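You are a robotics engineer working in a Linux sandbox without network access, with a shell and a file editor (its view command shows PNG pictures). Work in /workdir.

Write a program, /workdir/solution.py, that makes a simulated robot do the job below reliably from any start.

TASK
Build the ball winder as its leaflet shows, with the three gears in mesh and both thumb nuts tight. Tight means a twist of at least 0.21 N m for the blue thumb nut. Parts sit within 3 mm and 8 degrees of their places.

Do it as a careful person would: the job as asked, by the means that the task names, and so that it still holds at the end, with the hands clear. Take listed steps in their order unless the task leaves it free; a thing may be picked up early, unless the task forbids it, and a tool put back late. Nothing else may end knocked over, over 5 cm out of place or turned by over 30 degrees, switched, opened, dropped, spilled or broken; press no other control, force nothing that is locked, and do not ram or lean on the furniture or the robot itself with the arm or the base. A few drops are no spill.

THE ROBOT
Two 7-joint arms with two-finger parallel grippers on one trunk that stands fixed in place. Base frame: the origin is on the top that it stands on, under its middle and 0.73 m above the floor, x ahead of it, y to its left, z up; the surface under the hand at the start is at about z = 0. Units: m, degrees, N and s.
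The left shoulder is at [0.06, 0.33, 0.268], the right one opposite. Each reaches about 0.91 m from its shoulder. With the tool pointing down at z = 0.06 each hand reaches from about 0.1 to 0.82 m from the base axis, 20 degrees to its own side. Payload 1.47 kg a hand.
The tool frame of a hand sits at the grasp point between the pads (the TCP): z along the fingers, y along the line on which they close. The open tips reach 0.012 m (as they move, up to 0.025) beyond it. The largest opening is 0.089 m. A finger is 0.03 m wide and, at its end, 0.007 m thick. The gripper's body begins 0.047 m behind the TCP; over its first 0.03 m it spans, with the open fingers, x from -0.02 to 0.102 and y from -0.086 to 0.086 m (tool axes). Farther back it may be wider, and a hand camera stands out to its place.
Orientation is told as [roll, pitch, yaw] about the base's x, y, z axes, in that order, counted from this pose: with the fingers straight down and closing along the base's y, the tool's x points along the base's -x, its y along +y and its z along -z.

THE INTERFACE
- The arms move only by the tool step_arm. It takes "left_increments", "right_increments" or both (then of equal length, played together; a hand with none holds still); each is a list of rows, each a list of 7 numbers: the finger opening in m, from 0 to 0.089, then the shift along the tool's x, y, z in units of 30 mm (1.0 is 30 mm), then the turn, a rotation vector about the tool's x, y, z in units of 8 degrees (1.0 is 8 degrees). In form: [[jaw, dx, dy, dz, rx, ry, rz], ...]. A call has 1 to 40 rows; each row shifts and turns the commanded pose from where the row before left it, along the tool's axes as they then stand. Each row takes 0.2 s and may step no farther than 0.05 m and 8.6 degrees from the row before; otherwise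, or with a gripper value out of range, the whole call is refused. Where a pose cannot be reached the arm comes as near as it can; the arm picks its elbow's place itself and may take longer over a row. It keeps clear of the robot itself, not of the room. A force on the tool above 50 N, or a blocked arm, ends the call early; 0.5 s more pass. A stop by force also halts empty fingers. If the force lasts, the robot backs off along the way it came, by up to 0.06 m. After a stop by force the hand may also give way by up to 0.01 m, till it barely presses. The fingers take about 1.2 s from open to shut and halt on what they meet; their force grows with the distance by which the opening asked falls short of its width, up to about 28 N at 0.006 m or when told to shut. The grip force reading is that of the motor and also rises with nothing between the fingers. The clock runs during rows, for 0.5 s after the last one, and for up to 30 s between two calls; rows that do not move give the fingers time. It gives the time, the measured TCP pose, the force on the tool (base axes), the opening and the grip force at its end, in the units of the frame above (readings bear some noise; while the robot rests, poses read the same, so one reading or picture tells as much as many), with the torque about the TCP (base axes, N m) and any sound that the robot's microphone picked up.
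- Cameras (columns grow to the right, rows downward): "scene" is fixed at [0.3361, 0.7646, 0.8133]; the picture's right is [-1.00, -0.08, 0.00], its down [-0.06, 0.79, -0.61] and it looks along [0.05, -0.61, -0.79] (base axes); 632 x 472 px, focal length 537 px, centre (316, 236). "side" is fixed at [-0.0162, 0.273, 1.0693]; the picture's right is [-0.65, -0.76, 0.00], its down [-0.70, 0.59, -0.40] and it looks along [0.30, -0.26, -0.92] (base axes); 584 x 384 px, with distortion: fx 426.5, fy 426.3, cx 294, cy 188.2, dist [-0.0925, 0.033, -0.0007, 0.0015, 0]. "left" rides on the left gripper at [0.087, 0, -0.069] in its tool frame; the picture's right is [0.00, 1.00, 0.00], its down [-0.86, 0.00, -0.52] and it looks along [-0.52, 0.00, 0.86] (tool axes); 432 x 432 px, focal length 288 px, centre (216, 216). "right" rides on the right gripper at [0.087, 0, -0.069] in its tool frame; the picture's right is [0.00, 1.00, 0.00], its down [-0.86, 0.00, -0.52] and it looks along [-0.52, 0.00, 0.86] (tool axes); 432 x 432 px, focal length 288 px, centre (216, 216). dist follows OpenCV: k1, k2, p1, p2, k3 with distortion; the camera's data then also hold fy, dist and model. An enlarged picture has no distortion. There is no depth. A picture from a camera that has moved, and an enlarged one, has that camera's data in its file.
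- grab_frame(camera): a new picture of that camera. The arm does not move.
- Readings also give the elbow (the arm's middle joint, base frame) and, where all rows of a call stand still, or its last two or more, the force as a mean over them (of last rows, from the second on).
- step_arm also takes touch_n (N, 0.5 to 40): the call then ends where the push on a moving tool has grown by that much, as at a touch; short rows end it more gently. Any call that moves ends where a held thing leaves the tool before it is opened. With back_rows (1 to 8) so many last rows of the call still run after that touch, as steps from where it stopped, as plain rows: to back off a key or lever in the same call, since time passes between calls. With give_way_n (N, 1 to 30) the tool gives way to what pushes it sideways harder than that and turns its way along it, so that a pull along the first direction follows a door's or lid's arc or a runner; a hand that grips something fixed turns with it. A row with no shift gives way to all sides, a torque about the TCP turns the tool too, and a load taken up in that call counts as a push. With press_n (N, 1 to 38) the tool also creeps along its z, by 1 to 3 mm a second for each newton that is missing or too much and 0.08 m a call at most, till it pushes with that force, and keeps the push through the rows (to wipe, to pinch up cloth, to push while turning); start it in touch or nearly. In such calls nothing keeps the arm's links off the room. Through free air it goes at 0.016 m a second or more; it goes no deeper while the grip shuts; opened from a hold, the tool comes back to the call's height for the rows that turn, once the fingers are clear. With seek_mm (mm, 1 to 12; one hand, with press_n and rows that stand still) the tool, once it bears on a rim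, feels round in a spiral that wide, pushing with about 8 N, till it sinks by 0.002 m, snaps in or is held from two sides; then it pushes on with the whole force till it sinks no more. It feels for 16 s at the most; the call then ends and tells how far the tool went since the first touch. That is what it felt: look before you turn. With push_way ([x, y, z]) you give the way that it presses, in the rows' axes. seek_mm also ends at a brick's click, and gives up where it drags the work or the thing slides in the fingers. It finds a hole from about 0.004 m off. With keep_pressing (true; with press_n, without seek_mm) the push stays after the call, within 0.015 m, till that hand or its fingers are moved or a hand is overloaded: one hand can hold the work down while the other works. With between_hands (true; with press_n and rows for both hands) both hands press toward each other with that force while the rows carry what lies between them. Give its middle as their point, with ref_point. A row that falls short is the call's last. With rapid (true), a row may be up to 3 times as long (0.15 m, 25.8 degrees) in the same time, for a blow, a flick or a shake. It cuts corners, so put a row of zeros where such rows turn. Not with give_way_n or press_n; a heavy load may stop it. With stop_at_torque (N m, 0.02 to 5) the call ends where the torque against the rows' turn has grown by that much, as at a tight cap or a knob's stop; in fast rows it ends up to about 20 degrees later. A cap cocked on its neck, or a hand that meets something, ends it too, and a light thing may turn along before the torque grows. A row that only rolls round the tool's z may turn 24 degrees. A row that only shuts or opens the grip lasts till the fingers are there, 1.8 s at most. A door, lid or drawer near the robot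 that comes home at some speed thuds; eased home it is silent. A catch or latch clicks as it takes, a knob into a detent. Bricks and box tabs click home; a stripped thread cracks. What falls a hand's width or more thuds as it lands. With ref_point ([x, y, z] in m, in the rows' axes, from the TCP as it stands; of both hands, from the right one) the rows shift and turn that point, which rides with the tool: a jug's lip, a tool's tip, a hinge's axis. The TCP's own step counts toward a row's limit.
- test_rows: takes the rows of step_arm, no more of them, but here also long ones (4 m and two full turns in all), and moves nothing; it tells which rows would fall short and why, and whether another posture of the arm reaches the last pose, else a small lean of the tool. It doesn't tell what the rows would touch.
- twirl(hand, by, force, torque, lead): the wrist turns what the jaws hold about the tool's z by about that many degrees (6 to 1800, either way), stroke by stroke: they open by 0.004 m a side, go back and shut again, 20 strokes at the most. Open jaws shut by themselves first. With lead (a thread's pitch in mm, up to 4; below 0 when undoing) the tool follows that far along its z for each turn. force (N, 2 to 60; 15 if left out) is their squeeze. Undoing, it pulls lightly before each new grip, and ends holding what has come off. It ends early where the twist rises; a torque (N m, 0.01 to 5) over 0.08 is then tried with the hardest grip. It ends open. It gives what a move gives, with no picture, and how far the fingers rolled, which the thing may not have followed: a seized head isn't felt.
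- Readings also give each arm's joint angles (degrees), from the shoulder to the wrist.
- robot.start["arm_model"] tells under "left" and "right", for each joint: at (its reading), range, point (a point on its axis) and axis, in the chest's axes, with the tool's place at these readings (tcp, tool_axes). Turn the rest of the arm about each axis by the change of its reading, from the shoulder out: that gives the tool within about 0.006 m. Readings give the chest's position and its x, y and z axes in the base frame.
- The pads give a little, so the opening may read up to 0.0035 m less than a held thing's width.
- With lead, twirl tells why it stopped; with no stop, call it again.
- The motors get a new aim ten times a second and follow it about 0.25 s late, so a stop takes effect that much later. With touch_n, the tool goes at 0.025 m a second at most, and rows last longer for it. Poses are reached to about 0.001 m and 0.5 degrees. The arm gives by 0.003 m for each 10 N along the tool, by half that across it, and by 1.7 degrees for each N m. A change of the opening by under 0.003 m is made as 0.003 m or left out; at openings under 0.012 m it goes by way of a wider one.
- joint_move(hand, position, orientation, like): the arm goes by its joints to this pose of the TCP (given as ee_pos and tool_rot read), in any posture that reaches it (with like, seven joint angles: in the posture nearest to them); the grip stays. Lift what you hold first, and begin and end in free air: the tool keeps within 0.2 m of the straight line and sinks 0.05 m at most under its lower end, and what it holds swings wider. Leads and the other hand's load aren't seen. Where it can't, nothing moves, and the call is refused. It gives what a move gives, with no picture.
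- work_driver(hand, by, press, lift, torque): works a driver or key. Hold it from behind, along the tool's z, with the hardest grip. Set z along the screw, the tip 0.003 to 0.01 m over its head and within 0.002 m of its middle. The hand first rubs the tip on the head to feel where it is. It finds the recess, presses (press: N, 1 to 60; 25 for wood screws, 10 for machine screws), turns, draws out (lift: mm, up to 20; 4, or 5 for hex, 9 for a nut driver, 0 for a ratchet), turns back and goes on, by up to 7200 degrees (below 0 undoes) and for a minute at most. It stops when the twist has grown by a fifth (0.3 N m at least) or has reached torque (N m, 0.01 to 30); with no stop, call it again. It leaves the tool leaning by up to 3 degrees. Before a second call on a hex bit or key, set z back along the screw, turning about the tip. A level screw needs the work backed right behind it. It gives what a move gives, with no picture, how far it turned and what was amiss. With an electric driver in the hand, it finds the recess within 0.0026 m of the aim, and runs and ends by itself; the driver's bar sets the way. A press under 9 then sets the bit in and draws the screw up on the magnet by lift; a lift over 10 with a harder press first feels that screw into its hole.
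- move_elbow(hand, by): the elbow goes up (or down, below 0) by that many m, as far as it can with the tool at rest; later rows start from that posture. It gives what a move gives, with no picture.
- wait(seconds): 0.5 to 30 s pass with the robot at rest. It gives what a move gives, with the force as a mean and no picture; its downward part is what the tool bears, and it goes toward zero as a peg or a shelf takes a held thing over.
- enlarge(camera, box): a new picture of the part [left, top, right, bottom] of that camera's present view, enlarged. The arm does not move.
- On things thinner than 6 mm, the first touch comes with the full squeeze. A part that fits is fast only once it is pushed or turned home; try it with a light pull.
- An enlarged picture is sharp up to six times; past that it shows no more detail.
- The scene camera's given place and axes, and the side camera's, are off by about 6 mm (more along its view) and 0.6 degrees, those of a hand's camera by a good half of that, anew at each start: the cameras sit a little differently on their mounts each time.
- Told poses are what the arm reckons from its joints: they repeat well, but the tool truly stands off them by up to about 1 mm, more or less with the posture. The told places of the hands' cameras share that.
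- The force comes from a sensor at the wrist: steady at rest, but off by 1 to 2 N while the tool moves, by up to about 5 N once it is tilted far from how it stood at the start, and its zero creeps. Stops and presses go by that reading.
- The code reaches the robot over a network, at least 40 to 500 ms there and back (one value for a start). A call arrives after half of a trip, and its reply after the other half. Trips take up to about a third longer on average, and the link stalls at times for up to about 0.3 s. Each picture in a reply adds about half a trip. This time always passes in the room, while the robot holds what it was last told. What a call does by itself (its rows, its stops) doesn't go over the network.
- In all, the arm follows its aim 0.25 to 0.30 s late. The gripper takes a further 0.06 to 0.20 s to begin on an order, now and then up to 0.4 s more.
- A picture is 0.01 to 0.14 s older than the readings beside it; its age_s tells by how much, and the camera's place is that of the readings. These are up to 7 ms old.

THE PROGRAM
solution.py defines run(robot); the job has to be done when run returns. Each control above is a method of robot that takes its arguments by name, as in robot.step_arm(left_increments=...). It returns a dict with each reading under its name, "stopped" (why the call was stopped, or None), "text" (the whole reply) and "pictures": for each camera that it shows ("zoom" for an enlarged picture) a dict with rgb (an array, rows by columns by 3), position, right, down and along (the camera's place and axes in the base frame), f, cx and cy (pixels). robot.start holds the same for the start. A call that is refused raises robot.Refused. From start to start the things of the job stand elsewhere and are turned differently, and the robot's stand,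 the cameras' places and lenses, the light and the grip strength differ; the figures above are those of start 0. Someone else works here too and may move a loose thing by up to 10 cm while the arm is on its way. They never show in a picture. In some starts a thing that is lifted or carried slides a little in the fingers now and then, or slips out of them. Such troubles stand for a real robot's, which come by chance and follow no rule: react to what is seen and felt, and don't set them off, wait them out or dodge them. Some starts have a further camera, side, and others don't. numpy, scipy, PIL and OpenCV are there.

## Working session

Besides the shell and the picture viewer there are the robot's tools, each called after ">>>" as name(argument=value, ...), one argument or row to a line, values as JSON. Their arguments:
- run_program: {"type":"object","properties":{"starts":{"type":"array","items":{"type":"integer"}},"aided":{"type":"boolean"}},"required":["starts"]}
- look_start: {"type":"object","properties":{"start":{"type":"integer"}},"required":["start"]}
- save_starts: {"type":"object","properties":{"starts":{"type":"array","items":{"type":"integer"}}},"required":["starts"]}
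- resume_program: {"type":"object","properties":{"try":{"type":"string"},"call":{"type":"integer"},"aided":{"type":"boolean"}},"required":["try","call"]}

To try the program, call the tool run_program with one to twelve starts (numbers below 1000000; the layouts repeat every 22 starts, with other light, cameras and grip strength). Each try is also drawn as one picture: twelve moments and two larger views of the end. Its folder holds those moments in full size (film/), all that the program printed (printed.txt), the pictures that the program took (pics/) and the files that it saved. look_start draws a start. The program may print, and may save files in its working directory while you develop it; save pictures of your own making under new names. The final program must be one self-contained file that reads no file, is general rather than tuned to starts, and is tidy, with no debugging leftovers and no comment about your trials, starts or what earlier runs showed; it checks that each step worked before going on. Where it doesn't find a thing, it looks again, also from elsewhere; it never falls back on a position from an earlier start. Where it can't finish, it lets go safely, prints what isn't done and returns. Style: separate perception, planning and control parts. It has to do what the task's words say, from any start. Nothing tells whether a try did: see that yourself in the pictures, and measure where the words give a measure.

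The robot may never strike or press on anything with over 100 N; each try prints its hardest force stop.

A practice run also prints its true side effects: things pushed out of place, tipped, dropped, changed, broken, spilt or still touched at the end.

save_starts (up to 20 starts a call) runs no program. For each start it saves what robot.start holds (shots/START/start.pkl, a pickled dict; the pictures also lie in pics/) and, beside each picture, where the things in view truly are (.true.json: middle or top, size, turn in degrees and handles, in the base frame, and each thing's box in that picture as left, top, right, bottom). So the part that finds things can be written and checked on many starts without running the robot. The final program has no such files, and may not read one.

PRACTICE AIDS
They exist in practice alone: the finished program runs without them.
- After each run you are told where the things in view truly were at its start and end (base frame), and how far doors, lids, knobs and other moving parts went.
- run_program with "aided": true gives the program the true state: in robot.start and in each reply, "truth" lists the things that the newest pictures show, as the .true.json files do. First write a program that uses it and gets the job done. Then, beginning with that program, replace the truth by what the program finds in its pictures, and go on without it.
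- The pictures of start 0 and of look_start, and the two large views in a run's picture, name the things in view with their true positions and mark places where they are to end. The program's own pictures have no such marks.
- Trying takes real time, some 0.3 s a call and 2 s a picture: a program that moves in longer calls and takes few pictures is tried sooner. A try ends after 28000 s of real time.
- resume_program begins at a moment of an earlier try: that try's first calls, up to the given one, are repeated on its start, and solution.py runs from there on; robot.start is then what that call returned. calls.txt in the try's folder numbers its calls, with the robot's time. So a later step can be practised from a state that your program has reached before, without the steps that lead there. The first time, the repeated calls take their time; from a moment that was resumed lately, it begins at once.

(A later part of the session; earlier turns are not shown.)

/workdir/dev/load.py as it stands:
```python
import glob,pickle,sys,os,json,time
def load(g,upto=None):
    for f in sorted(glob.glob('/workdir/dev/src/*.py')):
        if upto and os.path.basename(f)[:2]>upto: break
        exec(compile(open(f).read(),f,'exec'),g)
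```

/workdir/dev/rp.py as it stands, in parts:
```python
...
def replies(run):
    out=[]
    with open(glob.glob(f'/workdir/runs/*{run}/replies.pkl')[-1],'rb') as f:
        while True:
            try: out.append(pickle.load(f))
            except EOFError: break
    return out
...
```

>>> run_program(
  starts=[1,2,3,6,9,10,13,14,19,20],
)

```text
start 1: the program ran to its end; ended at 1762 s after 857 calls; force stops 0; side effects: none; picture: runs/026_start1/film.png
truly, at the start (base frame, m): flanged brass bush middle [0.208, 0.275, 0.024], turned 111.0 degrees; flanged brass bush middle [0.458, 0.159, 0.024], turned -129.0 degrees; flanged brass bush middle [0.171, 0.331, 0.019], turned 80.0 degrees; large crank gear middle [0.35, 0.26, 0.035], turned -90.0 degrees; white idler gear middle [0.443, 0.409, 0.022], turned -134.0 degrees; black spool gear middle [0.303, 0.433, 0.02], turned 96.0 degrees; steel axle washer middle [0.225, 0.08, 0.019], turned -90.0 degrees; steel axle washer middle [0.225, 0.02, 0.019], turned -90.0 degrees; crank grip middle [0.532, 0.338, 0.037], turned 111.0 degrees; slanted spool head middle [0.23, -0.423, 0.064], turned 152.0 degrees; spool disc middle [0.469, -0.273, 0.019], turned 93.0 degrees; winding spool middle [0.286, -0.23, 0.048], turned 104.0 degrees; wire yarn guide middle [0.335, -0.39, 0.08], turned -90.0 degrees; green tension post middle [0.466, -0.145, 0.035], turned 121.0 degrees; green tension post middle [0.472, -0.188, 0.035], turned -126.0 degrees; blue thumb nut middle [0.338, -0.188, 0.02], turned -62.0 degrees
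truly, at the end (base frame, m): flanged brass bush middle [0.355, -0.023, 0.044], turned -159.0 degrees; flanged brass bush middle [0.355, -0.076, 0.044], turned -154.0 degrees; flanged brass bush middle [0.355, 0.061, 0.044], turned 121.0 degrees; large crank gear middle [0.355, 0.061, 0.059], turned -87.0 degrees; white idler gear middle [0.355, -0.024, 0.045], turned -92.0 degrees; black spool gear middle [0.356, -0.076, 0.047], turned 89.0 degrees; steel axle washer middle [0.355, -0.023, 0.06], turned -134.0 degrees; steel axle washer middle [0.355, 0.062, 0.06], turned -103.0 degrees; crank grip middle [0.352, 0.101, 0.072], turned 156.0 degrees; slanted spool head middle [0.356, -0.081, 0.104], turned -91.0 degrees; spool disc middle [0.356, -0.081, 0.114], turned 109.0 degrees; winding spool middle [0.356, -0.102, 0.158], turned 150.0 degrees; wire yarn guide middle [0.299, -0.137, 0.083], turned 90.0 degrees; green tension post middle [0.293, -0.093, 0.04], turned -118.0 degrees; green tension post middle [0.293, -0.051, 0.04], turned -126.0 degrees; blue thumb nut middle [0.355, 0.061, 0.072], turned 113.0 degrees
The ball winder is built.

start 2: the simulator could not run this start; take another

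start 3: the simulator could not run this start; take another

start 6: the program ran to its end; ended at 2084 s after 805 calls; force stops 0; side effects: none; picture: runs/026_start6/film.png
truly, at the start (base frame, m): flanged brass bush middle [0.358, 0.36, 0.024], turned 129.0 degrees; flanged brass bush middle [0.529, 0.293, 0.024], turned 113.0 degrees; flanged brass bush middle [0.448, 0.288, 0.024], turned -109.0 degrees; large crank gear middle [0.35, 0.26, 0.035], turned -90.0 degrees; white idler gear middle [0.19, 0.305, 0.022], turned -2.0 degrees; black spool gear middle [0.201, 0.215, 0.023], turned 87.0 degrees; steel axle washer middle [0.225, 0.08, 0.019], turned -90.0 degrees; steel axle washer middle [0.225, 0.02, 0.019], turned -90.0 degrees; crank grip middle [0.258, 0.348, 0.037], turned -98.0 degrees; slanted spool head middle [0.467, -0.168, 0.064], turned 19.0 degrees; spool disc middle [0.484, -0.434, 0.019], turned -117.0 degrees; winding spool middle [0.531, -0.285, 0.048], turned 148.0 degrees; wire yarn guide middle [0.335, -0.39, 0.08], turned -90.0 degrees; green tension post middle [0.229, -0.296, 0.035], turned -14.0 degrees; green tension post middle [0.28, -0.427, 0.035], turned 50.0 degrees; blue thumb nut middle [0.384, -0.205, 0.02], turned -36.0 degrees
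truly, at the end (base frame, m): flanged brass bush middle [0.355, 0.061, 0.044], turned 137.0 degrees; flanged brass bush middle [0.355, -0.023, 0.044], turned -66.0 degrees; flanged brass bush middle [0.355, -0.076, 0.044], turned 122.0 degrees; large crank gear middle [0.355, 0.061, 0.059], turned -90.0 degrees; white idler gear middle [0.355, -0.024, 0.045], turned 88.0 degrees; black spool gear middle [0.354, -0.076, 0.047], turned 91.0 degrees; steel axle washer middle [0.355, -0.023, 0.06], turned 60.0 degrees; steel axle washer middle [0.355, 0.061, 0.06], turned -135.0 degrees; crank grip middle [0.354, 0.102, 0.072], turned 167.0 degrees; slanted spool head middle [0.354, -0.08, 0.104], turned -89.0 degrees; spool disc middle [0.354, -0.08, 0.114], turned -11.0 degrees; winding spool middle [0.354, -0.101, 0.158], turned -28.0 degrees; wire yarn guide middle [0.335, -0.39, 0.08], turned -90.0 degrees; green tension post middle [0.229, -0.296, 0.035], turned -14.0 degrees; green tension post middle [0.28, -0.427, 0.035], turned 50.0 degrees; blue thumb nut middle [0.355, -0.023, 0.072], turned 170.0 degrees
Stopped: the tension post does not lie as it did.  Not done: inner tension post, outer tension post, yarn guide.

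start 9: the program ran to its end; ended at 1659 s after 712 calls; force stops 0; side effects: none; picture: runs/026_start9/film.png
truly, at the start (base frame, m): flanged brass bush middle [0.175, 0.231, 0.024], turned 135.0 degrees; flanged brass bush middle [0.408, 0.344, 0.024], turned -129.0 degrees; flanged brass bush middle [0.352, 0.505, 0.024], turned -132.0 degrees; large crank gear middle [0.264, 0.354, 0.035], turned 111.0 degrees; white idler gear middle [0.498, 0.464, 0.022], turned -156.0 degrees; black spool gear middle [0.185, 0.492, 0.023], turned -155.0 degrees; steel axle washer middle [0.175, 0.18, 0.019], turned -90.0 degrees; steel axle washer middle [0.175, 0.12, 0.019], turned -90.0 degrees; crank grip middle [0.491, 0.036, 0.037], turned 8.0 degrees; slanted spool head middle [0.295, -0.191, 0.064], turned -13.0 degrees; spool disc middle [0.184, -0.33, 0.019], turned 60.0 degrees; winding spool middle [0.096, -0.189, 0.016], turned -87.0 degrees; wire yarn guide middle [0.285, -0.29, 0.08], turned -90.0 degrees; green tension post middle [0.153, -0.054, 0.035], turned 115.0 degrees; green tension post middle [0.379, -0.337, 0.035], turned 77.0 degrees; blue thumb nut middle [0.423, 0.25, 0.02], turned 142.0 degrees
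truly, at the end (base frame, m): flanged brass bush middle [0.306, 0.162, 0.044], turned 136.0 degrees; flanged brass bush middle [0.306, 0.025, 0.044], turned 111.0 degrees; flanged brass bush middle [0.305, 0.078, 0.044], turned 76.0 degrees; large crank gear middle [0.306, 0.162, 0.059], turned -91.0 degrees; white idler gear middle [0.305, 0.078, 0.045], turned 114.0 degrees; black spool gear middle [0.306, 0.025, 0.047], turned 94.0 degrees; steel axle washer middle [0.306, 0.162, 0.06], turned 20.0 degrees; steel axle washer middle [0.305, 0.077, 0.06], turned -19.0 degrees; crank grip middle [0.306, 0.204, 0.072], turned -66.0 degrees; slanted spool head middle [0.307, 0.021, 0.104], turned -86.0 degrees; spool disc middle [0.307, 0.021, 0.114], turned -176.0 degrees; winding spool middle [0.096, -0.189, 0.016], turned -87.0 degrees; wire yarn guide middle [0.285, -0.29, 0.08], turned -90.0 degrees; green tension post middle [0.153, -0.054, 0.035], turned 115.0 degrees; green tension post middle [0.379, -0.337, 0.035], turned 77.0 degrees; blue thumb nut middle [0.305, 0.077, 0.072], turned 63.0 degrees
Stopped: no way for the right arm.  Not done: winding spool, inner tension post, outer tension post, yarn guide.

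start 10: the simulator could not run this start; take another

start 13: the program ran to its end; ended at 1779 s after 838 calls; force stops 0; side effects: none; picture: runs/026_start13/film.png
truly, at the start (base frame, m): flanged brass bush middle [0.217, 0.445, 0.024], turned 93.0 degrees; flanged brass bush middle [0.34, 0.22, 0.024], turned 70.0 degrees; flanged brass bush middle [0.264, 0.261, 0.024], turned -113.0 degrees; large crank gear middle [0.469, 0.301, 0.035], turned -68.0 degrees; white idler gear middle [0.489, 0.476, 0.02], turned 81.0 degrees; black spool gear middle [0.322, 0.387, 0.023], turned -47.0 degrees; steel axle washer middle [0.225, 0.13, 0.019], turned -90.0 degrees; steel axle washer middle [0.225, 0.07, 0.019], turned -90.0 degrees; crank grip middle [0.476, 0.076, 0.037], turned 137.0 degrees; slanted spool head middle [0.235, -0.331, 0.064], turned -71.0 degrees; spool disc middle [0.496, -0.341, 0.019], turned 105.0 degrees; winding spool middle [0.117, 0.07, 0.016], turned -94.0 degrees; wire yarn guide middle [0.335, -0.34, 0.08], turned -90.0 degrees; green tension post middle [0.445, -0.082, 0.035], turned -87.0 degrees; green tension post middle [0.385, -0.15, 0.035], turned -137.0 degrees; blue thumb nut middle [0.312, -0.228, 0.02], turned -88.0 degrees
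truly, at the end (base frame, m): flanged brass bush middle [0.355, 0.112, 0.044], turned 34.0 degrees; flanged brass bush middle [0.356, -0.025, 0.044], turned -137.0 degrees; flanged brass bush middle [0.356, 0.027, 0.044], turned 22.0 degrees; large crank gear middle [0.355, 0.112, 0.059], turned -90.0 degrees; white idler gear middle [0.356, 0.027, 0.045], turned 90.0 degrees; black spool gear middle [0.356, -0.026, 0.047], turned 89.0 degrees; steel axle washer middle [0.355, 0.112, 0.06], turned -7.0 degrees; steel axle washer middle [0.355, 0.027, 0.06], turned -135.0 degrees; crank grip middle [0.355, 0.152, 0.072], turned 31.0 degrees; slanted spool head middle [0.357, -0.029, 0.104], turned -91.0 degrees; spool disc middle [0.357, -0.03, 0.114], turned -46.0 degrees; winding spool middle [0.356, -0.051, 0.158], turned -80.0 degrees; wire yarn guide middle [0.299, -0.086, 0.083], turned 89.0 degrees; green tension post middle [0.294, -0.042, 0.04], turned 94.0 degrees; green tension post middle [0.294, 0.0, 0.04], turned -137.0 degrees; blue thumb nut middle [0.355, 0.112, 0.072], turned 15.0 degrees
The ball winder is built.

start 14: the simulator could not run this start; take another

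start 19: the simulator could not run this start; take another

start 20: the program ran to its end; ended at 2204 s after 1077 calls; force stops 0; side effects: pressed on wallx+ with the arm or base; picture: runs/026_start20/film.png
truly, at the start (base frame, m): flanged brass bush middle [0.204, 0.228, 0.024], turned -16.0 degrees; flanged brass bush middle [0.462, 0.533, 0.019], turned -80.0 degrees; flanged brass bush middle [0.442, 0.273, 0.024], turned 34.0 degrees; large crank gear middle [0.35, 0.36, 0.035], turned -90.0 degrees; white idler gear middle [0.491, 0.15, 0.022], turned 56.0 degrees; black spool gear middle [0.388, 0.506, 0.023], turned 81.0 degrees; steel axle washer middle [0.225, 0.18, 0.019], turned -90.0 degrees; steel axle washer middle [0.225, 0.12, 0.019], turned -90.0 degrees; crank grip middle [0.211, 0.489, 0.037], turned 124.0 degrees; slanted spool head middle [0.51, 0.038, 0.064], turned -12.0 degrees; spool disc middle [0.506, -0.222, 0.019], turned -5.0 degrees; winding spool middle [0.411, -0.401, 0.016], turned 176.0 degrees; wire yarn guide middle [0.335, -0.29, 0.08], turned -90.0 degrees; green tension post middle [0.484, -0.023, 0.035], turned 76.0 degrees; green tension post middle [0.44, 0.028, 0.035], turned 77.0 degrees; blue thumb nut middle [0.527, -0.066, 0.02], turned 156.0 degrees
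truly, at the end (base frame, m): flanged brass bush middle [0.332, 0.154, 0.044], turned -33.0 degrees; flanged brass bush middle [0.315, 0.031, 0.044], turned 60.0 degrees; flanged brass bush middle [0.336, 0.104, 0.044], turned 109.0 degrees; large crank gear middle [0.342, 0.367, 0.035], turned 135.0 degrees; white idler gear middle [0.491, 0.15, 0.022], turned 56.0 degrees; black spool gear middle [0.388, 0.506, 0.023], turned 81.0 degrees; steel axle washer middle [0.225, 0.18, 0.019], turned -90.0 degrees; steel axle washer middle [0.225, 0.12, 0.019], turned -90.0 degrees; crank grip middle [0.211, 0.489, 0.037], turned 124.0 degrees; slanted spool head middle [0.51, 0.038, 0.064], turned -12.0 degrees; spool disc middle [0.506, -0.222, 0.019], turned -5.0 degrees; winding spool middle [0.411, -0.401, 0.016], turned 176.0 degrees; wire yarn guide middle [0.335, -0.29, 0.08], turned -90.0 degrees; green tension post middle [0.484, -0.023, 0.035], turned 76.0 degrees; green tension post middle [0.44, 0.028, 0.035], turned 77.0 degrees; blue thumb nut middle [0.527, -0.066, 0.02], turned 156.0 degrees
Stopped: the crank gear does not go on.  Not done: crank gear, idler gear, spool gear, washer on the idler axle, washer on the crank axle, thumb nut on the idler axle, thumb nut on the crank axle, crank grip, spool head, spool disc, winding spool, inner tension post, outer tension post, yarn guide.
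```

```bash
cd /workdir; ls runs | grep 026; ls runs/026_start2 | head; grep -v "stock\|POSTURE" runs/026_start20/notes.txt | cut -c1-200 | head -70
```

```text
026_start1
026_start10
026_start13
026_start14
026_start19
026_start2
026_start20
026_start3
026_start6
026_start9
notes.txt
optics.pkl
pics
printed.txt
replies.pkl
solution.py
trace.txt
#40 calibrated left (345.83 91.17 28.87) tilt 0.07@-75 yaw 0.0 (3.34 -1.95 -3.96) tilt 0.09@-66 yaw 0.4
#96 calibrated right (344.41 89.48 28.98) tilt 0.07@83 yaw -180.0 (3.23 2.36 -0.17) tilt 0.35@143 yaw 0.3
#125 search thumb nut
#125    candidate 0.25 (528.69 -70.28 4.70) tilt 14.56@94 yaw 0.3
#136 study thumb nut 3 score 0.30 support 0.54 (528.69 -70.28 4.70) tilt 14.56@94 yaw 0.3 -> (526.32 -65.89 8.97) tilt 1.87@-51 yaw -45.1
#136    candidate 0.10 (541.57 29.04 14.17) tilt 89.76@1 yaw 0.5
#157    candidate 0.25 (528.69 -70.28 4.70) tilt 14.56@94 yaw 0.3
#157    candidate 0.10 (541.57 29.04 14.17) tilt 89.76@1 yaw 0.5
#172 try_travel the right arm was stopped: stopped (right hand): the arm was blocked (forearm on something outside); the commanded pose is now the measured one
#173 try_travel the right arm was stopped: stopped (right hand): the arm was blocked (forearm on something outside); the commanded pose is now the measured one
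#174 try_travel the right arm was stopped: stopped (right hand): the arm was blocked (forearm on something outside); the commanded pose is now the measured one
#175 try_travel the right arm was stopped: stopped (right hand): the arm was blocked (forearm on something outside); the commanded pose is now the measured one
#176 try_travel the right arm was stopped: stopped (right hand): the arm was blocked (forearm on something outside); the commanded pose is now the measured one
#177 try_travel the right arm was stopped: stopped (right hand): the arm was blocked (forearm on something outside); the commanded pose is now the measured one
#183    candidate 0.21 (525.84 -67.33 7.53) tilt 6.82@52 yaw -0.0
#183    candidate 0.13 (546.11 29.49 5.84) tilt 42.04@-2 yaw 0.0
#214    candidate 0.21 (525.84 -67.33 7.53) tilt 6.82@52 yaw -0.0
#214    candidate 0.13 (546.11 29.47 5.85) tilt 42.11@-2 yaw 0.0
#232 try_travel the right arm was stopped: stopped (right hand): the arm was blocked (forearm on something outside); the commanded pose is now the measured one
#233 try_travel the right arm was stopped: stopped (right hand): the arm was blocked (forearm on something outside); the commanded pose is now the measured one
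#234 try_travel the right arm was stopped: stopped (right hand): the arm was blocked (forearm on something outside); the commanded pose is now the measured one
#235 try_travel the right arm was stopped: stopped (right hand): the arm was blocked (forearm on something outside); the commanded pose is now the measured one
#236 try_travel the right arm was stopped: stopped (right hand): the arm was blocked (forearm on something outside); the commanded pose is now the measured one
#237 try_travel the right arm was stopped: stopped (right hand): the arm was blocked (forearm on something outside); the commanded pose is now the measured one
#244    candidate 0.20 (527.33 -67.96 6.22) tilt 6.56@88 yaw -0.1
#244    candidate 0.13 (546.11 29.47 5.85) tilt 42.11@-2 yaw 0.0
#261    candidate 0.20 (527.33 -67.96 6.22) tilt 6.56@88 yaw -0.1
#261    candidate 0.13 (546.11 29.47 5.85) tilt 42.11@-2 yaw 0.0
#273 try_travel the right arm was stopped: stopped (right hand): the arm was blocked (forearm on something outside); the commanded pose is now the measured one
#274 try_travel the right arm was stopped: stopped (right hand): the arm was blocked; the commanded pose is now the measured one
#275 try_travel the right arm was stopped: stopped (right hand): the arm was blocked (forearm on something outside); the commanded pose is now the measured one
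#276 try_travel the right arm was stopped: stopped (right hand): the arm was blocked (forearm on something outside); the commanded pose is now the measured one
#277 try_travel the right arm was stopped: stopped (right hand): the arm was blocked (forearm on something outside); the commanded pose is now the measured one
#278 try_travel the right arm was stopped: stopped (right hand): the arm was blocked (forearm on something outside); the commanded pose is now the measured one
#279 try_travel the right arm was stopped: stopped (right hand): the arm was blocked (forearm on something outside); the commanded pose is now the measured one
#280 try_travel the right arm was stopped: stopped (right hand): the arm was blocked (forearm on something outside); the commanded pose is now the measured one
#294    candidate 0.20 (527.72 -67.80 5.79) tilt 6.68@89 yaw -0.0
#294    candidate 0.13 (546.12 29.39 5.82) tilt 41.96@-2 yaw -0.0
#294 ===== bush on the spool axle
#294 plan bush on the spool axle right direct cost 0.7 (2.19 -3.79 34.69) tilt 165.00@120 yaw -60.0
#302 remeasure brass bush 1 score 0.82 0.82 support 0.79 0.79 (204.09 229.18 9.28) tilt 0.07@-7 yaw 0.0 -> (204.08 227.67 9.21) tilt 0.00@7 yaw -0.0 OK
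#305 remeasure brass bush 2 score 0.76 0.71 support 0.80 0.82 (204.08 227.67 9.21) tilt 0.00@7 yaw -0.0 -> (204.46 227.79 9.08) tilt 0.01@15 yaw -0.0 OK
#308 gripped brass bush True opening 13.6 of 14.0 (4.77 -0.18 34.03) tilt 165.20@180 yaw -60.7 F [0.2 0.5 0.8]
#311 in hand brass bush support 0.85 (0.39 0.01 -0.94) tilt 0.26@-143 yaw -0.1
#316 sight support 0.78 [0.73 0.07 -0.41] sd [0.08 0.42 0.13]
#317 in hand brass bush support 0.73 (0.13 0.21 0.01) tilt 0.62@11 yaw 0.1
#318 lined up (0.07 0.36 32.44) tilt 0.18@-149 yaw -0.0 F [0.  0.4 0.1]
#319 slid (-0.46 -0.21 27.64) tilt 0.08@-149 yaw -0.0 dF [-0.5 -0.6  1.1] stopped in row 8 (
#320    pressed (332.30 149.60 63.20) tilt 165.10@104 yaw -75.6 [-0.2  0.2  0.8] stopped in row 5 (right hand): it sank and bears again, or is held from two sides; the commanded pose is now the measur
#321    eased (332.30 149.70 63.20) tilt 165.10@104 yaw -75.7 [0.  0.1 0.8] None
#321 sought (-2.68 -2.22 -0.34) tilt 0.45@-33 yaw -0.9 dF [ 0.  -0.3  0.7] 
#323 in hand brass bush support 0.70 (0.04 0.03 0.01) tilt 0.41@157 yaw -0.1
#323    left (-2.64 -2.19 -0.33) tilt 0.09@-86 yaw -1.0
#328 seated brass bush 1 score 0.82 support 0.77 (-1.68 -1.41 0.16) tilt 0.40@-40 yaw 0.0
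#328 ===== bush on the idler axle
#328 plan bush on the idler axle right direct cost 0.9 (-0.00 -4.37 34.69) tilt 165.00@90 yaw -90.0
#333 remeasure brass bush 1 score 0.84 0.84 support 0.77 0.77 (442.84 274.43 9.18) tilt 0.01@-137 yaw -0.0 -> (441.93 272.96 8.89) tilt 0.00@-5 yaw 0.0 OK
#336 remeasure brass bush 2 score 0.85 0.87 support 0.81 0.85 (441.93 272.96 8.89) tilt 0.00@-5 yaw 0.0 -> (442.37 272.79 8.91) tilt 0.00@6 yaw 0.0 OK
#339 gripped brass bush True opening 14.0 of 14.0 (4.72 0.00 34.96) tilt 165.00@179 yaw -90.0 F [0.  0.5 0.4]
#342 in hand brass bush support 0.77 (0.19 -0.18 -1.11) tilt 0.59@-17 yaw 0.1
#348 sight support 0.59 [0.60 0.45 0.20] sd [0.11 0.32 0.22]
#349 in hand brass bush support 0.74 (0.04 0.05 -0.08) tilt 0.07@179 yaw -0.0
#350 lined up (0.07 -0.08 49.64) tilt 0.06@164 yaw 0.0 F [0.2 0.8 0.5]
#351 slid (0.55 0.06 -0.56) tilt 0.05@20 yaw 0.1 dF [-0.8 -0.7  3.2] 
#353 in hand brass bush support 0.77 (0.04 -0.06 -0.13) tilt 0.52@67 yaw 0.0
#353    left (0.69 0.03 -0.69) tilt 0.55@64 yaw 0.1
#358 seated brass bush 1 score 0.56 support 0.82 (1.25 -0.13 -0.59) tilt 0.15@45 yaw -0.0
#358 ===== bush on the crank axle
#360 plan bush on the crank axle left direct cost 2.1 (-0.00 -4.37 34.69) tilt 165.00@90 yaw -90.0
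#378 study brass bush 3 score 0.83 support 0.83 (462.08 527.61 5.28) tilt 25.94@91 yaw 0.2 -> (461.69 527.68 6.26) tilt 27.12@90 yaw -0.0
```

View /workdir/runs/026_start20/film.png

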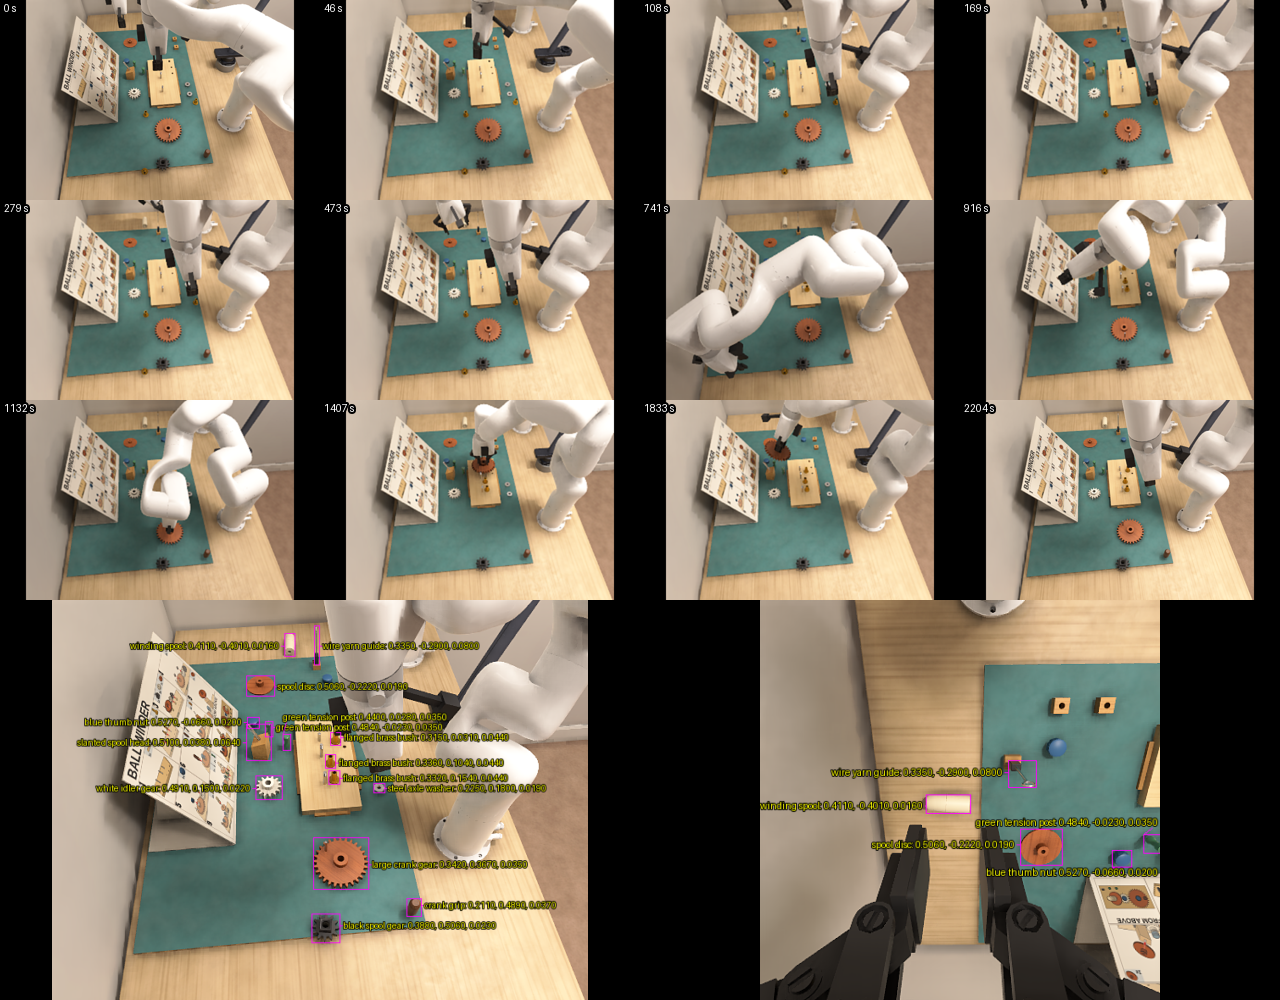

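```bash
cd /workdir; du -sh runs/026_*; df -h . | tail -1; for s in 2 3 10 14 19; do echo "== $s"; tail -2 runs/026_start$s/notes.txt | cut -c1-200; tail -2 runs/026_start$s/trace.txt | cut -c1-250; tail -3 runs/026_start$s/printed.txt; ls -la --time-style=full-iso runs/026_start$s/trace.txt; done; ls -la --time-style=full-iso runs/026_start{1,6,9,13,20}/trace.txt
```

```text
101M	runs/026_start1
19M	runs/026_start10
112M	runs/026_start13
20M	runs/026_start14
19M	runs/026_start19
20M	runs/026_start2
117M	runs/026_start20
15M	runs/026_start3
110M	runs/026_start6
81M	runs/026_start9
/dev/vda        252G  4.2G   77G   6% /
== 2
#37 calibrated left (345.36 38.99 29.65) tilt 0.01@-124 yaw -0.0 (3.03 0.59 1.11) tilt 0.03@-97 yaw 0.2
#86 calibrated right (345.07 39.10 29.28) tilt 0.04@-59 yaw -0.1 (2.89 -2.66 3.76) tilt 0.24@75 yaw -0.0
#113 160.3 joint_move right 0 {} [467.00 -50.80 227.30] [0.1, 13.0, 0.2] F [0.1, 0.5, 1.1] M [-0.07, 0.0, 0.02] jaw 0.0887 0.1 None 
#114 161.6 wait right 0 {'seconds': 0.6} [467.20 -50.80 227.10] [0.1, 13.0, 0.0] F [0.0, 0.3, 0.8] M [-0.04, 0.0, 0.01] jaw 0.0887 0.0 None 
-rw-r--r-- 1 agent agent 11784 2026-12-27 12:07:38.734888556 +0000 runs/026_start2/trace.txt
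== 3
#81 calibrated right (294.92 -10.34 29.32) tilt 0.03@146 yaw 0.3 (2.70 -0.42 -1.76) tilt 0.34@111 yaw 0.0
#108 POSTURE [  36.    1.   -7.  115.    7.   76. -153.] [  19.    1.   10.  115.    6.   76. -153.]
#108 149.8 joint_move right 0 {} [416.50 -99.90 226.50] [0.0, 13.3, 0.3] F [0.2, 0.1, 0.1] M [-0.03, 0.03, 0.01] jaw 0.0888 0.1 None 
#109 151.0 wait right 0 {'seconds': 0.6} [416.70 -100.10 226.60] [0.0, 13.3, 0.1] F [0.2, 0.0, 0.0] M [-0.02, 0.03, 0.01] jaw 0.0888 0.1 None 
-rw-r--r-- 1 agent agent 11577 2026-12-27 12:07:32.948943087 +0000 runs/026_start3/trace.txt
== 10
#61 POSTURE [ 18.  -2.  -6. 104.  11.  88. -51.] [ 29.  -2. -16. 104.  10.  88. -50.]
#91 calibrated right (346.16 -60.29 29.95) tilt 0.09@-138 yaw -0.1 (0.71 1.20 -4.99) tilt 0.09@-64 yaw 0.1
#118 165.2 joint_move right 0 {} [467.90 -150.80 226.70] [0.0, 13.0, 0.1] F [0.4, -0.3, -0.1] M [0.02, 0.06, -0.01] jaw 0.0888 0.0 None 
#119 166.4 wait right 0 {'seconds': 0.6} [467.80 -150.80 226.70] [0.0, 13.1, 0.0] F [0.2, -0.1, -0.2] M [0.01, 0.04, -0.01] jaw 0.0888 0.0 None 
-rw-r--r-- 1 agent agent 12434 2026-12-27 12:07:51.485018658 +0000 runs/026_start10/trace.txt
== 14
#37 calibrated left (345.88 -9.66 28.96) tilt 0.06@-127 yaw -0.1 (-0.65 -0.98 -7.36) tilt 0.05@-41 yaw -0.2
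#89 calibrated right (345.42 -10.16 28.91) tilt 0.05@-177 yaw -0.2 (-0.40 -0.04 1.87) tilt 0.32@-124 yaw 0.1
#118 152.8 joint_move right 0 {} [467.50 -99.80 226.70] [0.1, 13.3, -0.1] F [0.0, 1.0, -0.2] M [-0.15, 0.0, 0.03] jaw 0.0888 0.1 None 
#119 154.0 wait right 0 {'seconds': 0.6} [467.50 -99.80 227.00] [0.1, 13.2, -0.1] F [0.1, 0.9, 0.3] M [-0.14, 0.01, 0.02] jaw 0.0888 0.0 None 
-rw-r--r-- 1 agent agent 12482 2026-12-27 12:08:11.208941369 +0000 runs/026_start14/trace.txt
== 19
#38 calibrated left (344.61 40.42 29.02) tilt 0.09@-172 yaw 0.0 (0.12 2.12 0.46) tilt 0.44@-45 yaw 0.0
#92 calibrated right (344.53 40.24 29.27) tilt 0.04@174 yaw 0.1 (0.59 -3.56 1.27) tilt 0.12@-91 yaw -0.2
#118 185.8 joint_move right 0 {} [467.00 -49.80 226.60] [0.1, 13.4, 0.2] F [-0.4, 0.6, 0.4] M [-0.08, -0.1, 0.02] jaw 0.0887 0.2 None 
#119 187.2 wait right 0 {'seconds': 0.6} [466.70 -49.80 226.80] [0.1, 13.4, 0.1] F [-0.4, 0.4, -0.1] M [-0.07, -0.06, 0.02] jaw 0.0887 0.0 None 
-rw-r--r-- 1 agent agent 12456 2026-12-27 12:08:21.916940888 +0000 runs/026_start19/trace.txt
-rw-r--r-- 1 agent agent  97971 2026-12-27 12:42:48.076848099 +0000 runs/026_start1/trace.txt
-rw-r--r-- 1 agent agent  92984 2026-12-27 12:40:58.152853035 +0000 runs/026_start13/trace.txt
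-rw-r--r-- 1 agent agent 136322 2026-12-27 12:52:30.540821941 +0000 runs/026_start20/trace.txt
-rw-r--r-- 1 agent agent  88232 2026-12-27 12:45:01.860842091 +0000 runs/026_start6/trace.txt
-rw-r--r-- 1 agent agent  81912 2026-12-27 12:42:30.364848894 +0000 runs/026_start9/trace.txt
```

```bash
cd /workdir/dev; dmesg 2>/dev/null | tail -8 | cut -c1-200; free -m; nproc; cat t10.py; sed -n 140,267p src/20_view.py
```

```text
               total        used        free      shared  buff/cache   available
Mem:            3984         372        3392          13         450        3612
Swap:              0           0           0
2
from load import *; load(globals()); exec(open('dbg.py').read())
np.set_printoptions(precision=2,suppress=True,linewidth=170)
DEBUG=True
cal=pickle.load(open('cal.pkl','rb'))
def robot_screens(arms,l):
    h=l['hand'];o='left' if h=='right' else 'right'
    out=scr(l)
    for name,q,last in ((h,l['q'],5),(o,l['oq'],7)):
        for c,r,k in zip(arms[name].balls(q)[0],BALL_RADII,BALL_LINKS):
            if k<last: out.append((ball_shape(int(r/MM)),make_pose(c)))
    return out+FIX
FIX=[(Shape([lathe((0,66),(14,66),count=16),lathe((0,52),(270,52),count=16)],spacing=0.05),make_pose([0.06,s*0.33,0])) for s in (1,-1)]+[(Shape([box((-250,70),(-45,45),(0,900))],spacing=0.2),np.eye(4))]
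def views(n,names):
    log,truth,am,chest=dataset(n)
    arms={h:Arm(am[h],np.array(chest)) for h in HANDS}
    O={h:Optics(cal[n,h][0],base=cal[n,h][1]) for h in HANDS}
    for h in HANDS: O[h].balance_on_mat([View(l['pic'],O[h],scr(l)) for l in log if l['hand']==h and l['name'] in('first','base')])
    V=[]
    for l in log:
        if l['name'] in names or ('close' in names and isinstance(l['name'],int)):
            V.append(View(l['pic'],O[l['hand']],robot_screens(arms,l)));V[-1].name=l['name']
    return V,truth
if __name__=='__main__':
  for n in [int(a) for a in sys.argv[1:]] or SETS:
    V,truth=views(n,('survey','base','first'))
    LOG=[];t=time.time()
    b=Bench();b.base=cal[n,'right'][1];b.take_stock(V)
    print('==',n,'%.1fs'%(time.time()-t),len(V))
    ims=[]
    for kind,s,al in LOG:
        c=[t for t in truth if TK.get(t['name']) is kind]
        m=apply(s.pose,kind.shape.middle)
        d=min([(distance(m[:2],t['centre'][:2])*1000,t['tilt'],t['yaw']) for t in c],default=(0,0,0))
        tl=angle_between(s.pose[:3,2],EZ)
        flag=(d[0]>6 and kind is not NUT) or (abs(tl-d[1])>5 and d[0]<6) or s.score<0.42 or (kind.period>=90 and kind not in (STAND,GUIDE) and abs(wrap(heading(s.pose[:3,0])-d[2],kind.period))>5)
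        if flag: print('  %-14s %.2f'%(kind.name,s.score),fmt(s.pose),'| d %.1f tilt %.0f yaw %.0f'%d,al)
        v=(views_of(m,V)+V)[0];p=np.clip(v.project(m).astype(int),0,430);im=np.pad(draw(v,[(kind.shape,s.pose)],3),((120,120),(120,120),(0,0)))
        im=im[p[1]*3:p[1]*3+240,p[0]*3:p[0]*3+240].copy();cv2.putText(im,'%s %.2f'%(kind.name,s.score),(3,14),0,0.45,(0,255,255),1);ims.append(im)
    gone=[(p.kind.name,i) for p in b.parts for i,v in enumerate(V) if b.gone_from(v,p)]
    if gone: print('  GONE?',gone)
    pickle.dump((b.base,[(p.kind.name,p.pose) for p in b.parts]),open(f'bench{n}.pkl','wb'))
    if b.missing(): print('  missing',[k.name for k in b.missing()])
    montage(ims,7,f'/workdir/v/inv{n}.png')
            labels[self.mask([(BASE_SHAPE, self.optics.base)], MM)] = len(BACKDROPS) - 1
        return labels

    def mask(self, things, grow=0.0, above=-1.0):
        """The silhouette, grown by some metres, of what reaches above a level of some (shape, pose) pairs."""
        mask = np.zeros(self.rgb.shape[:2], np.uint8)
        for shape, pose in things:
            if not self.may_show(shape, pose):
                continue
            rim = int(round(2 * grow * min(self.scale(apply(pose, shape.middle)), 25 * self.f)))
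            for solid in shape.solids:
                corners = apply(pose, solid)
                if corners[:, 2].max() > above and ((corners - self.eye) @ self.pose[:3, 2]).min() > 3 * MM:
                    paint_hull(mask, self.project(corners), rim)
        return mask > 0

    def free(self, screens, ground, grow=0.0):
        """The pixels in which nothing known can hide a thing that lies at a ground level."""
        return ~(self.hidden | self.mask(screens, grow, ground + 5 * MM))

    def hidden(self):
        return self.mask(self.screens, 2.5 * MM)


def paint_hull(mask, pixels, rim=0):
    hull = cv2.convexHull((np.clip(pixels, -5e4, 5e4) * 8).round().astype(np.int32))
    cv2.fillConvexPoly(mask, hull, 1, shift=3)
    if rim > 1:
        cv2.polylines(mask, [hull], True, 1, rim, shift=3)


def sample(image, pixels):
    pixels = pixels.astype(np.float32)
    return cv2.remap(image, pixels[..., 0], pixels[..., 1], cv2.INTER_LINEAR,
                     borderMode=cv2.BORDER_REPLICATE)


@dataclass
class Edges:
    """The edges of a shape that one view should show."""
    index: np.ndarray      # which of the shape's edge samples
    points: np.ndarray
    pixels: np.ndarray
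    normals: np.ndarray    # across the edge in the picture; outward on the outline
    outline: np.ndarray
    weights: np.ndarray    # length in pixels that each sample stands for


def screens_before(view, shape, pose, screens, margin=0.0):
    """Those of the view's own screens, and of the given ones, that may hide some of a shape."""
    middle = apply(pose, shape.middle)
    return [(other, place) for other, place in (*view.screens, *screens)
            if other.may_hide(*apply(inverse(place), [view.eye, middle]), shape.reach + margin)]


def expected_edges(view, shape, pose, screens):
    index, outline = shape.visible_edges(apply(inverse(pose), view.eye))
    points = apply(pose, shape.points[index])
    pixels = view.project(points)
    keep = view.inside(pixels, 3)
    for other, place in screens:
        local = inverse(place)
        keep[keep] = ~other.crossings(apply(local, view.eye), apply(local, points[keep]), 0.25 * MM)[0]
    index, outline, points, pixels = index[keep], outline[keep], points[keep], pixels[keep]
    steps = (shape.tangents[index] * shape.lengths[index, None]) @ pose[:3, :3].T
    along = view.project(points + steps) - pixels
    normals = unit(along[:, ::-1] * [1, -1])
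    outward = (shape.left[index] + shape.right[index]) @ pose[:3, :3].T
    flip = ((view.project(points + 0.1 * MM * outward) - pixels) * normals).sum(1) < 0
    normals[flip] *= -1
    return Edges(index, points, pixels, normals, outline, np.linalg.norm(along, axis=1))


def edge_profiles(view, edges, reach):
    """Look across each expected edge, up to reach pixels away.

    Returns the offsets and pixels looked at, the contrast at each, and how strong an edge peaks there.
    """
    step = 1.0 if reach > 5 else 0.5
    offsets = np.arange(-reach - 2 * step, reach + 2.1 * step, step)
    line = edges.pixels[:, None] + offsets[:, None] * edges.normals[:, None]
    side = (edges.normals[:, ::-1] * [1, -1])[:, None]
    image = view.smoothed(1.5 if reach > 5 else 0.9)
    before, after = sample(image, line - 1.2 * side), sample(image, line + 1.2 * side)
    colours = (before + after) / 2
    gain = np.sqrt(60 / (colours[:, 1:-1, 0] + 25))
    across = np.linalg.norm(colours[:, 2:] - colours[:, :-2], axis=2) / (2 * step) * gain
    lengthways = np.linalg.norm(after - before, axis=2)[:, 1:-1] / 2.4 * gain
    peaks = (across[:, 1:-1] >= across[:, :-2]) & (across[:, 1:-1] > across[:, 2:])
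    return offsets[2:-2], line[:, 2:-2], across, np.maximum(across - 1.5 * lengthways, 0)[:, 1:-1] * peaks


def edge_quality(strength):
    return strength ** 2 / (strength ** 2 + 4.0)


def find_edges(view, edges, reach, colour=None):
    """Look across each expected edge for the real one, up to reach pixels away.

    With a colour, only the outline counts: where that material ends or, for the mat, begins.
    Returns the offsets in pixels and a confidence from 0 to 1.
    """
    offsets, line, across, strength = edge_profiles(view, edges, reach)
    step, quality = offsets[1] - offsets[0], edge_quality(strength)
    merit = quality * (1 + strength) ** 0.3 * np.exp(-0.5 * (offsets / (0.6 * reach)) ** 2)
    if colour:
        inside = (sample(view.likeness(colour), line) - 0.5) * (-1 if colour == "mat" else 1)
        gain = np.cumsum(inside, axis=1) * step
        quality *= edges.outline[:, None] * np.exp((gain - gain.max(1, keepdims=True)) / 2.5)
        merit = quality * (1 + strength) ** 0.3
    best = merit.argmax(1)
    rows = np.arange(len(best))
    low, peak, high = (across[rows, best + k] for k in range(3))
    fraction = np.clip(0.5 * (low - high) / np.minimum(low - 2 * peak + high, -1e-6), -0.5, 0.5)
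    return offsets[best] + fraction * step, quality[rows, best]


def edge_gradients(view, edges):
    """How each edge sample moves across its edge, in pixels, as its point moves."""
    local = (edges.points - view.eye) @ view.pose[:3, :3]
    slope = -(edges.normals * local[:, :2]).sum(1) / local[:, 2]
    return (np.column_stack([edges.normals, slope]) * view.f / local[:, 2:]) @ view.pose[:3, :3].T


def edge_weights(edges, offsets, confidence, reach):
    agreement = 1 / (1 + (offsets / (0.35 * reach)) ** 2)
    return confidence * agreement * np.minimum(edges.weights, 12) / 12 * np.where(edges.outline, 1, 0.6)
```

```bash
cd /workdir/dev; cat > replay.py <<'EOF'
# replay a recorded run against a solution file (same calls expected); profile it
import sys,os,pickle,glob,cv2,time,resource,cProfile,pstats,tempfile
import numpy as np
run=glob.glob(f'/workdir/runs/*{sys.argv[1]}')[-1]; src=sys.argv[2] if len(sys.argv)>2 and sys.argv[2]!='-' else run+'/solution.py'
upto=int(sys.argv[3]) if len(sys.argv)>3 else 10**9
f=open(run+'/replies.pkl','rb')
class End(BaseException): pass
class Robot:
    class Refused(Exception): pass
    n=0
    def __init__(s): s.start=s.next('start')
    def next(s,name):
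        try: c,a,r=pickle.load(f)
        except EOFError: raise End()
        if c=='refused': raise s.Refused(r['text'])
        if c!=name: print('diverged at',s.n,c,name); raise End()
        s.n+=1
        if s.n>upto: raise End()
        r['pictures']={k:dict(p,rgb=cv2.imdecode(p['rgb'],1)) for k,p in r.get('pictures',{}).items()}
        return r
    def __getattr__(s,name): return lambda **k: s.next(name)
G={'__name__':'sol'}; sys.modules['sol']=type(sys)('sol'); G=sys.modules['sol'].__dict__
exec(compile(open(src).read(),src,'exec'),G)
os.chdir(tempfile.mkdtemp())
G['show']=lambda *a,**k:None
def tr(*a): G['CALLS'][0]+=1
G['trace']=tr
r=Robot();p=cProfile.Profile();t=time.time()
try: p.runcall(G['run'],r)
except End: pass
print('calls',r.n,'wall',time.time()-t,'cpu',time.process_time(),'rss MB',resource.getrusage(resource.RUSAGE_SELF).ru_maxrss/1024,os.getcwd())
pstats.Stats(p).sort_stats('cumtime').print_stats(42)
EOF
timeout 570 python3 replay.py 026_start1 2>&1 | cut -c1-150 | sed 's#/workdir/runs/026_start1/##' | head -60
```

```text
diverged at 288 joint_move step_arm
calls 288 wall 79.65057516098022 cpu 132.031246435 rss MB 532.0546875 /tmp/tmpyryrdh6l
         10523177 function calls (10519883 primitive calls) in 79.645 seconds

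   Ordered by: cumulative time
   List reduced from 648 to 42 due to restriction <42>

   ncalls  tottime  percall  cumtime  percall filename:lineno(function)
        1    0.000    0.000   79.650   79.650 solution.py:2852(run)
        5    0.000    0.000   49.210    9.842 solution.py:2828(carry_out)
        6    0.005    0.001   49.210    8.202 solution.py:2767(attempt)
        6    0.001    0.000   41.308    6.885 solution.py:2748(plan)
        9    0.043    0.005   41.272    4.586 solution.py:1886(to)
        1    0.004    0.004   30.438   30.438 solution.py:2678(get_ready)
    13959    0.205    0.000   30.361    0.002 solution.py:1774(ranked)
    34363    0.483    0.000   29.962    0.001 solution.py:1756(_cost)
    13736    0.036    0.000   29.846    0.002 solution.py:1778(estimate)
    12110    0.242    0.000   29.150    0.002 solution.py:1762(_rate)
        1    0.000    0.000   24.938   24.938 solution.py:1214(take_stock)
       13    0.001    0.000   24.937    1.918 solution.py:1190(candidates)
    85223   20.411    0.000   23.244    0.000 solution.py:1433(distances)
    23199    1.169    0.000   22.946    0.001 solution.py:1445(clearance)
       21    0.004    0.000   18.007    0.857 solution.py:981(locate)
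    21137    0.030    0.000   14.768    0.001 {built-in method builtins.any}
    24019    0.072    0.000   12.988    0.001 solution.py:1765(<genexpr>)
       67    0.009    0.000   12.633    0.189 solution.py:946(settle)
      260    0.249    0.001   12.605    0.048 solution.py:830(refine)
     3210    0.294    0.000   12.369    0.004 solution.py:1498(postures)
     3371    1.790    0.001   10.414    0.003 solution.py:1487(link_gaps)
19370/19269    0.023    0.000   10.130    0.001 {built-in method builtins.sorted}
  595/583    0.002    0.000    9.431    0.016 {built-in method builtins.next}
      223    0.002    0.000    9.100    0.041 solution.py:1781(visit)
      446    0.005    0.000    8.513    0.019 solution.py:1783(<genexpr>)
      223    0.013    0.000    8.509    0.038 solution.py:1786(_visit)
     4131    0.046    0.000    8.435    0.002 solution.py:799(_edges)
     1004    0.005    0.000    8.123    0.008 solution.py:986(<genexpr>)
      941    0.732    0.001    8.117    0.009 solution.py:907(best_pose)
   485849    7.915    0.000    7.915    0.000 {method 'reduce' of 'numpy.ufunc' objects}
     3215    0.511    0.000    7.056    0.002 solution.py:673(expected_edges)
       15    0.847    0.056    7.015    0.468 solution.py:1049(likeness)
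       37    0.002    0.000    6.669    0.180 solution.py:1062(likely_places)
     2268    1.685    0.001    6.315    0.003 solution.py:469(beyond)
     1035    0.008    0.000    5.406    0.005 solution.py:1171(ground)
     1051    0.054    0.000    5.396    0.005 solution.py:475(ground_level)
     5738    3.190    0.001    5.337    0.001 solution.py:251(crossings)
        2    0.001    0.000    5.011    2.505 solution.py:2308(find_bearings)
     3215    0.248    0.000    4.731    0.001 solution.py:262(visible_edges)
   168032    4.568    0.000    4.629    0.000 solution.py:76(apply)
     2837    0.276    0.000    4.331    0.002 solution.py:714(find_edges)
     1493    0.368    0.000    3.887    0.003 solution.py:620(mask)
```

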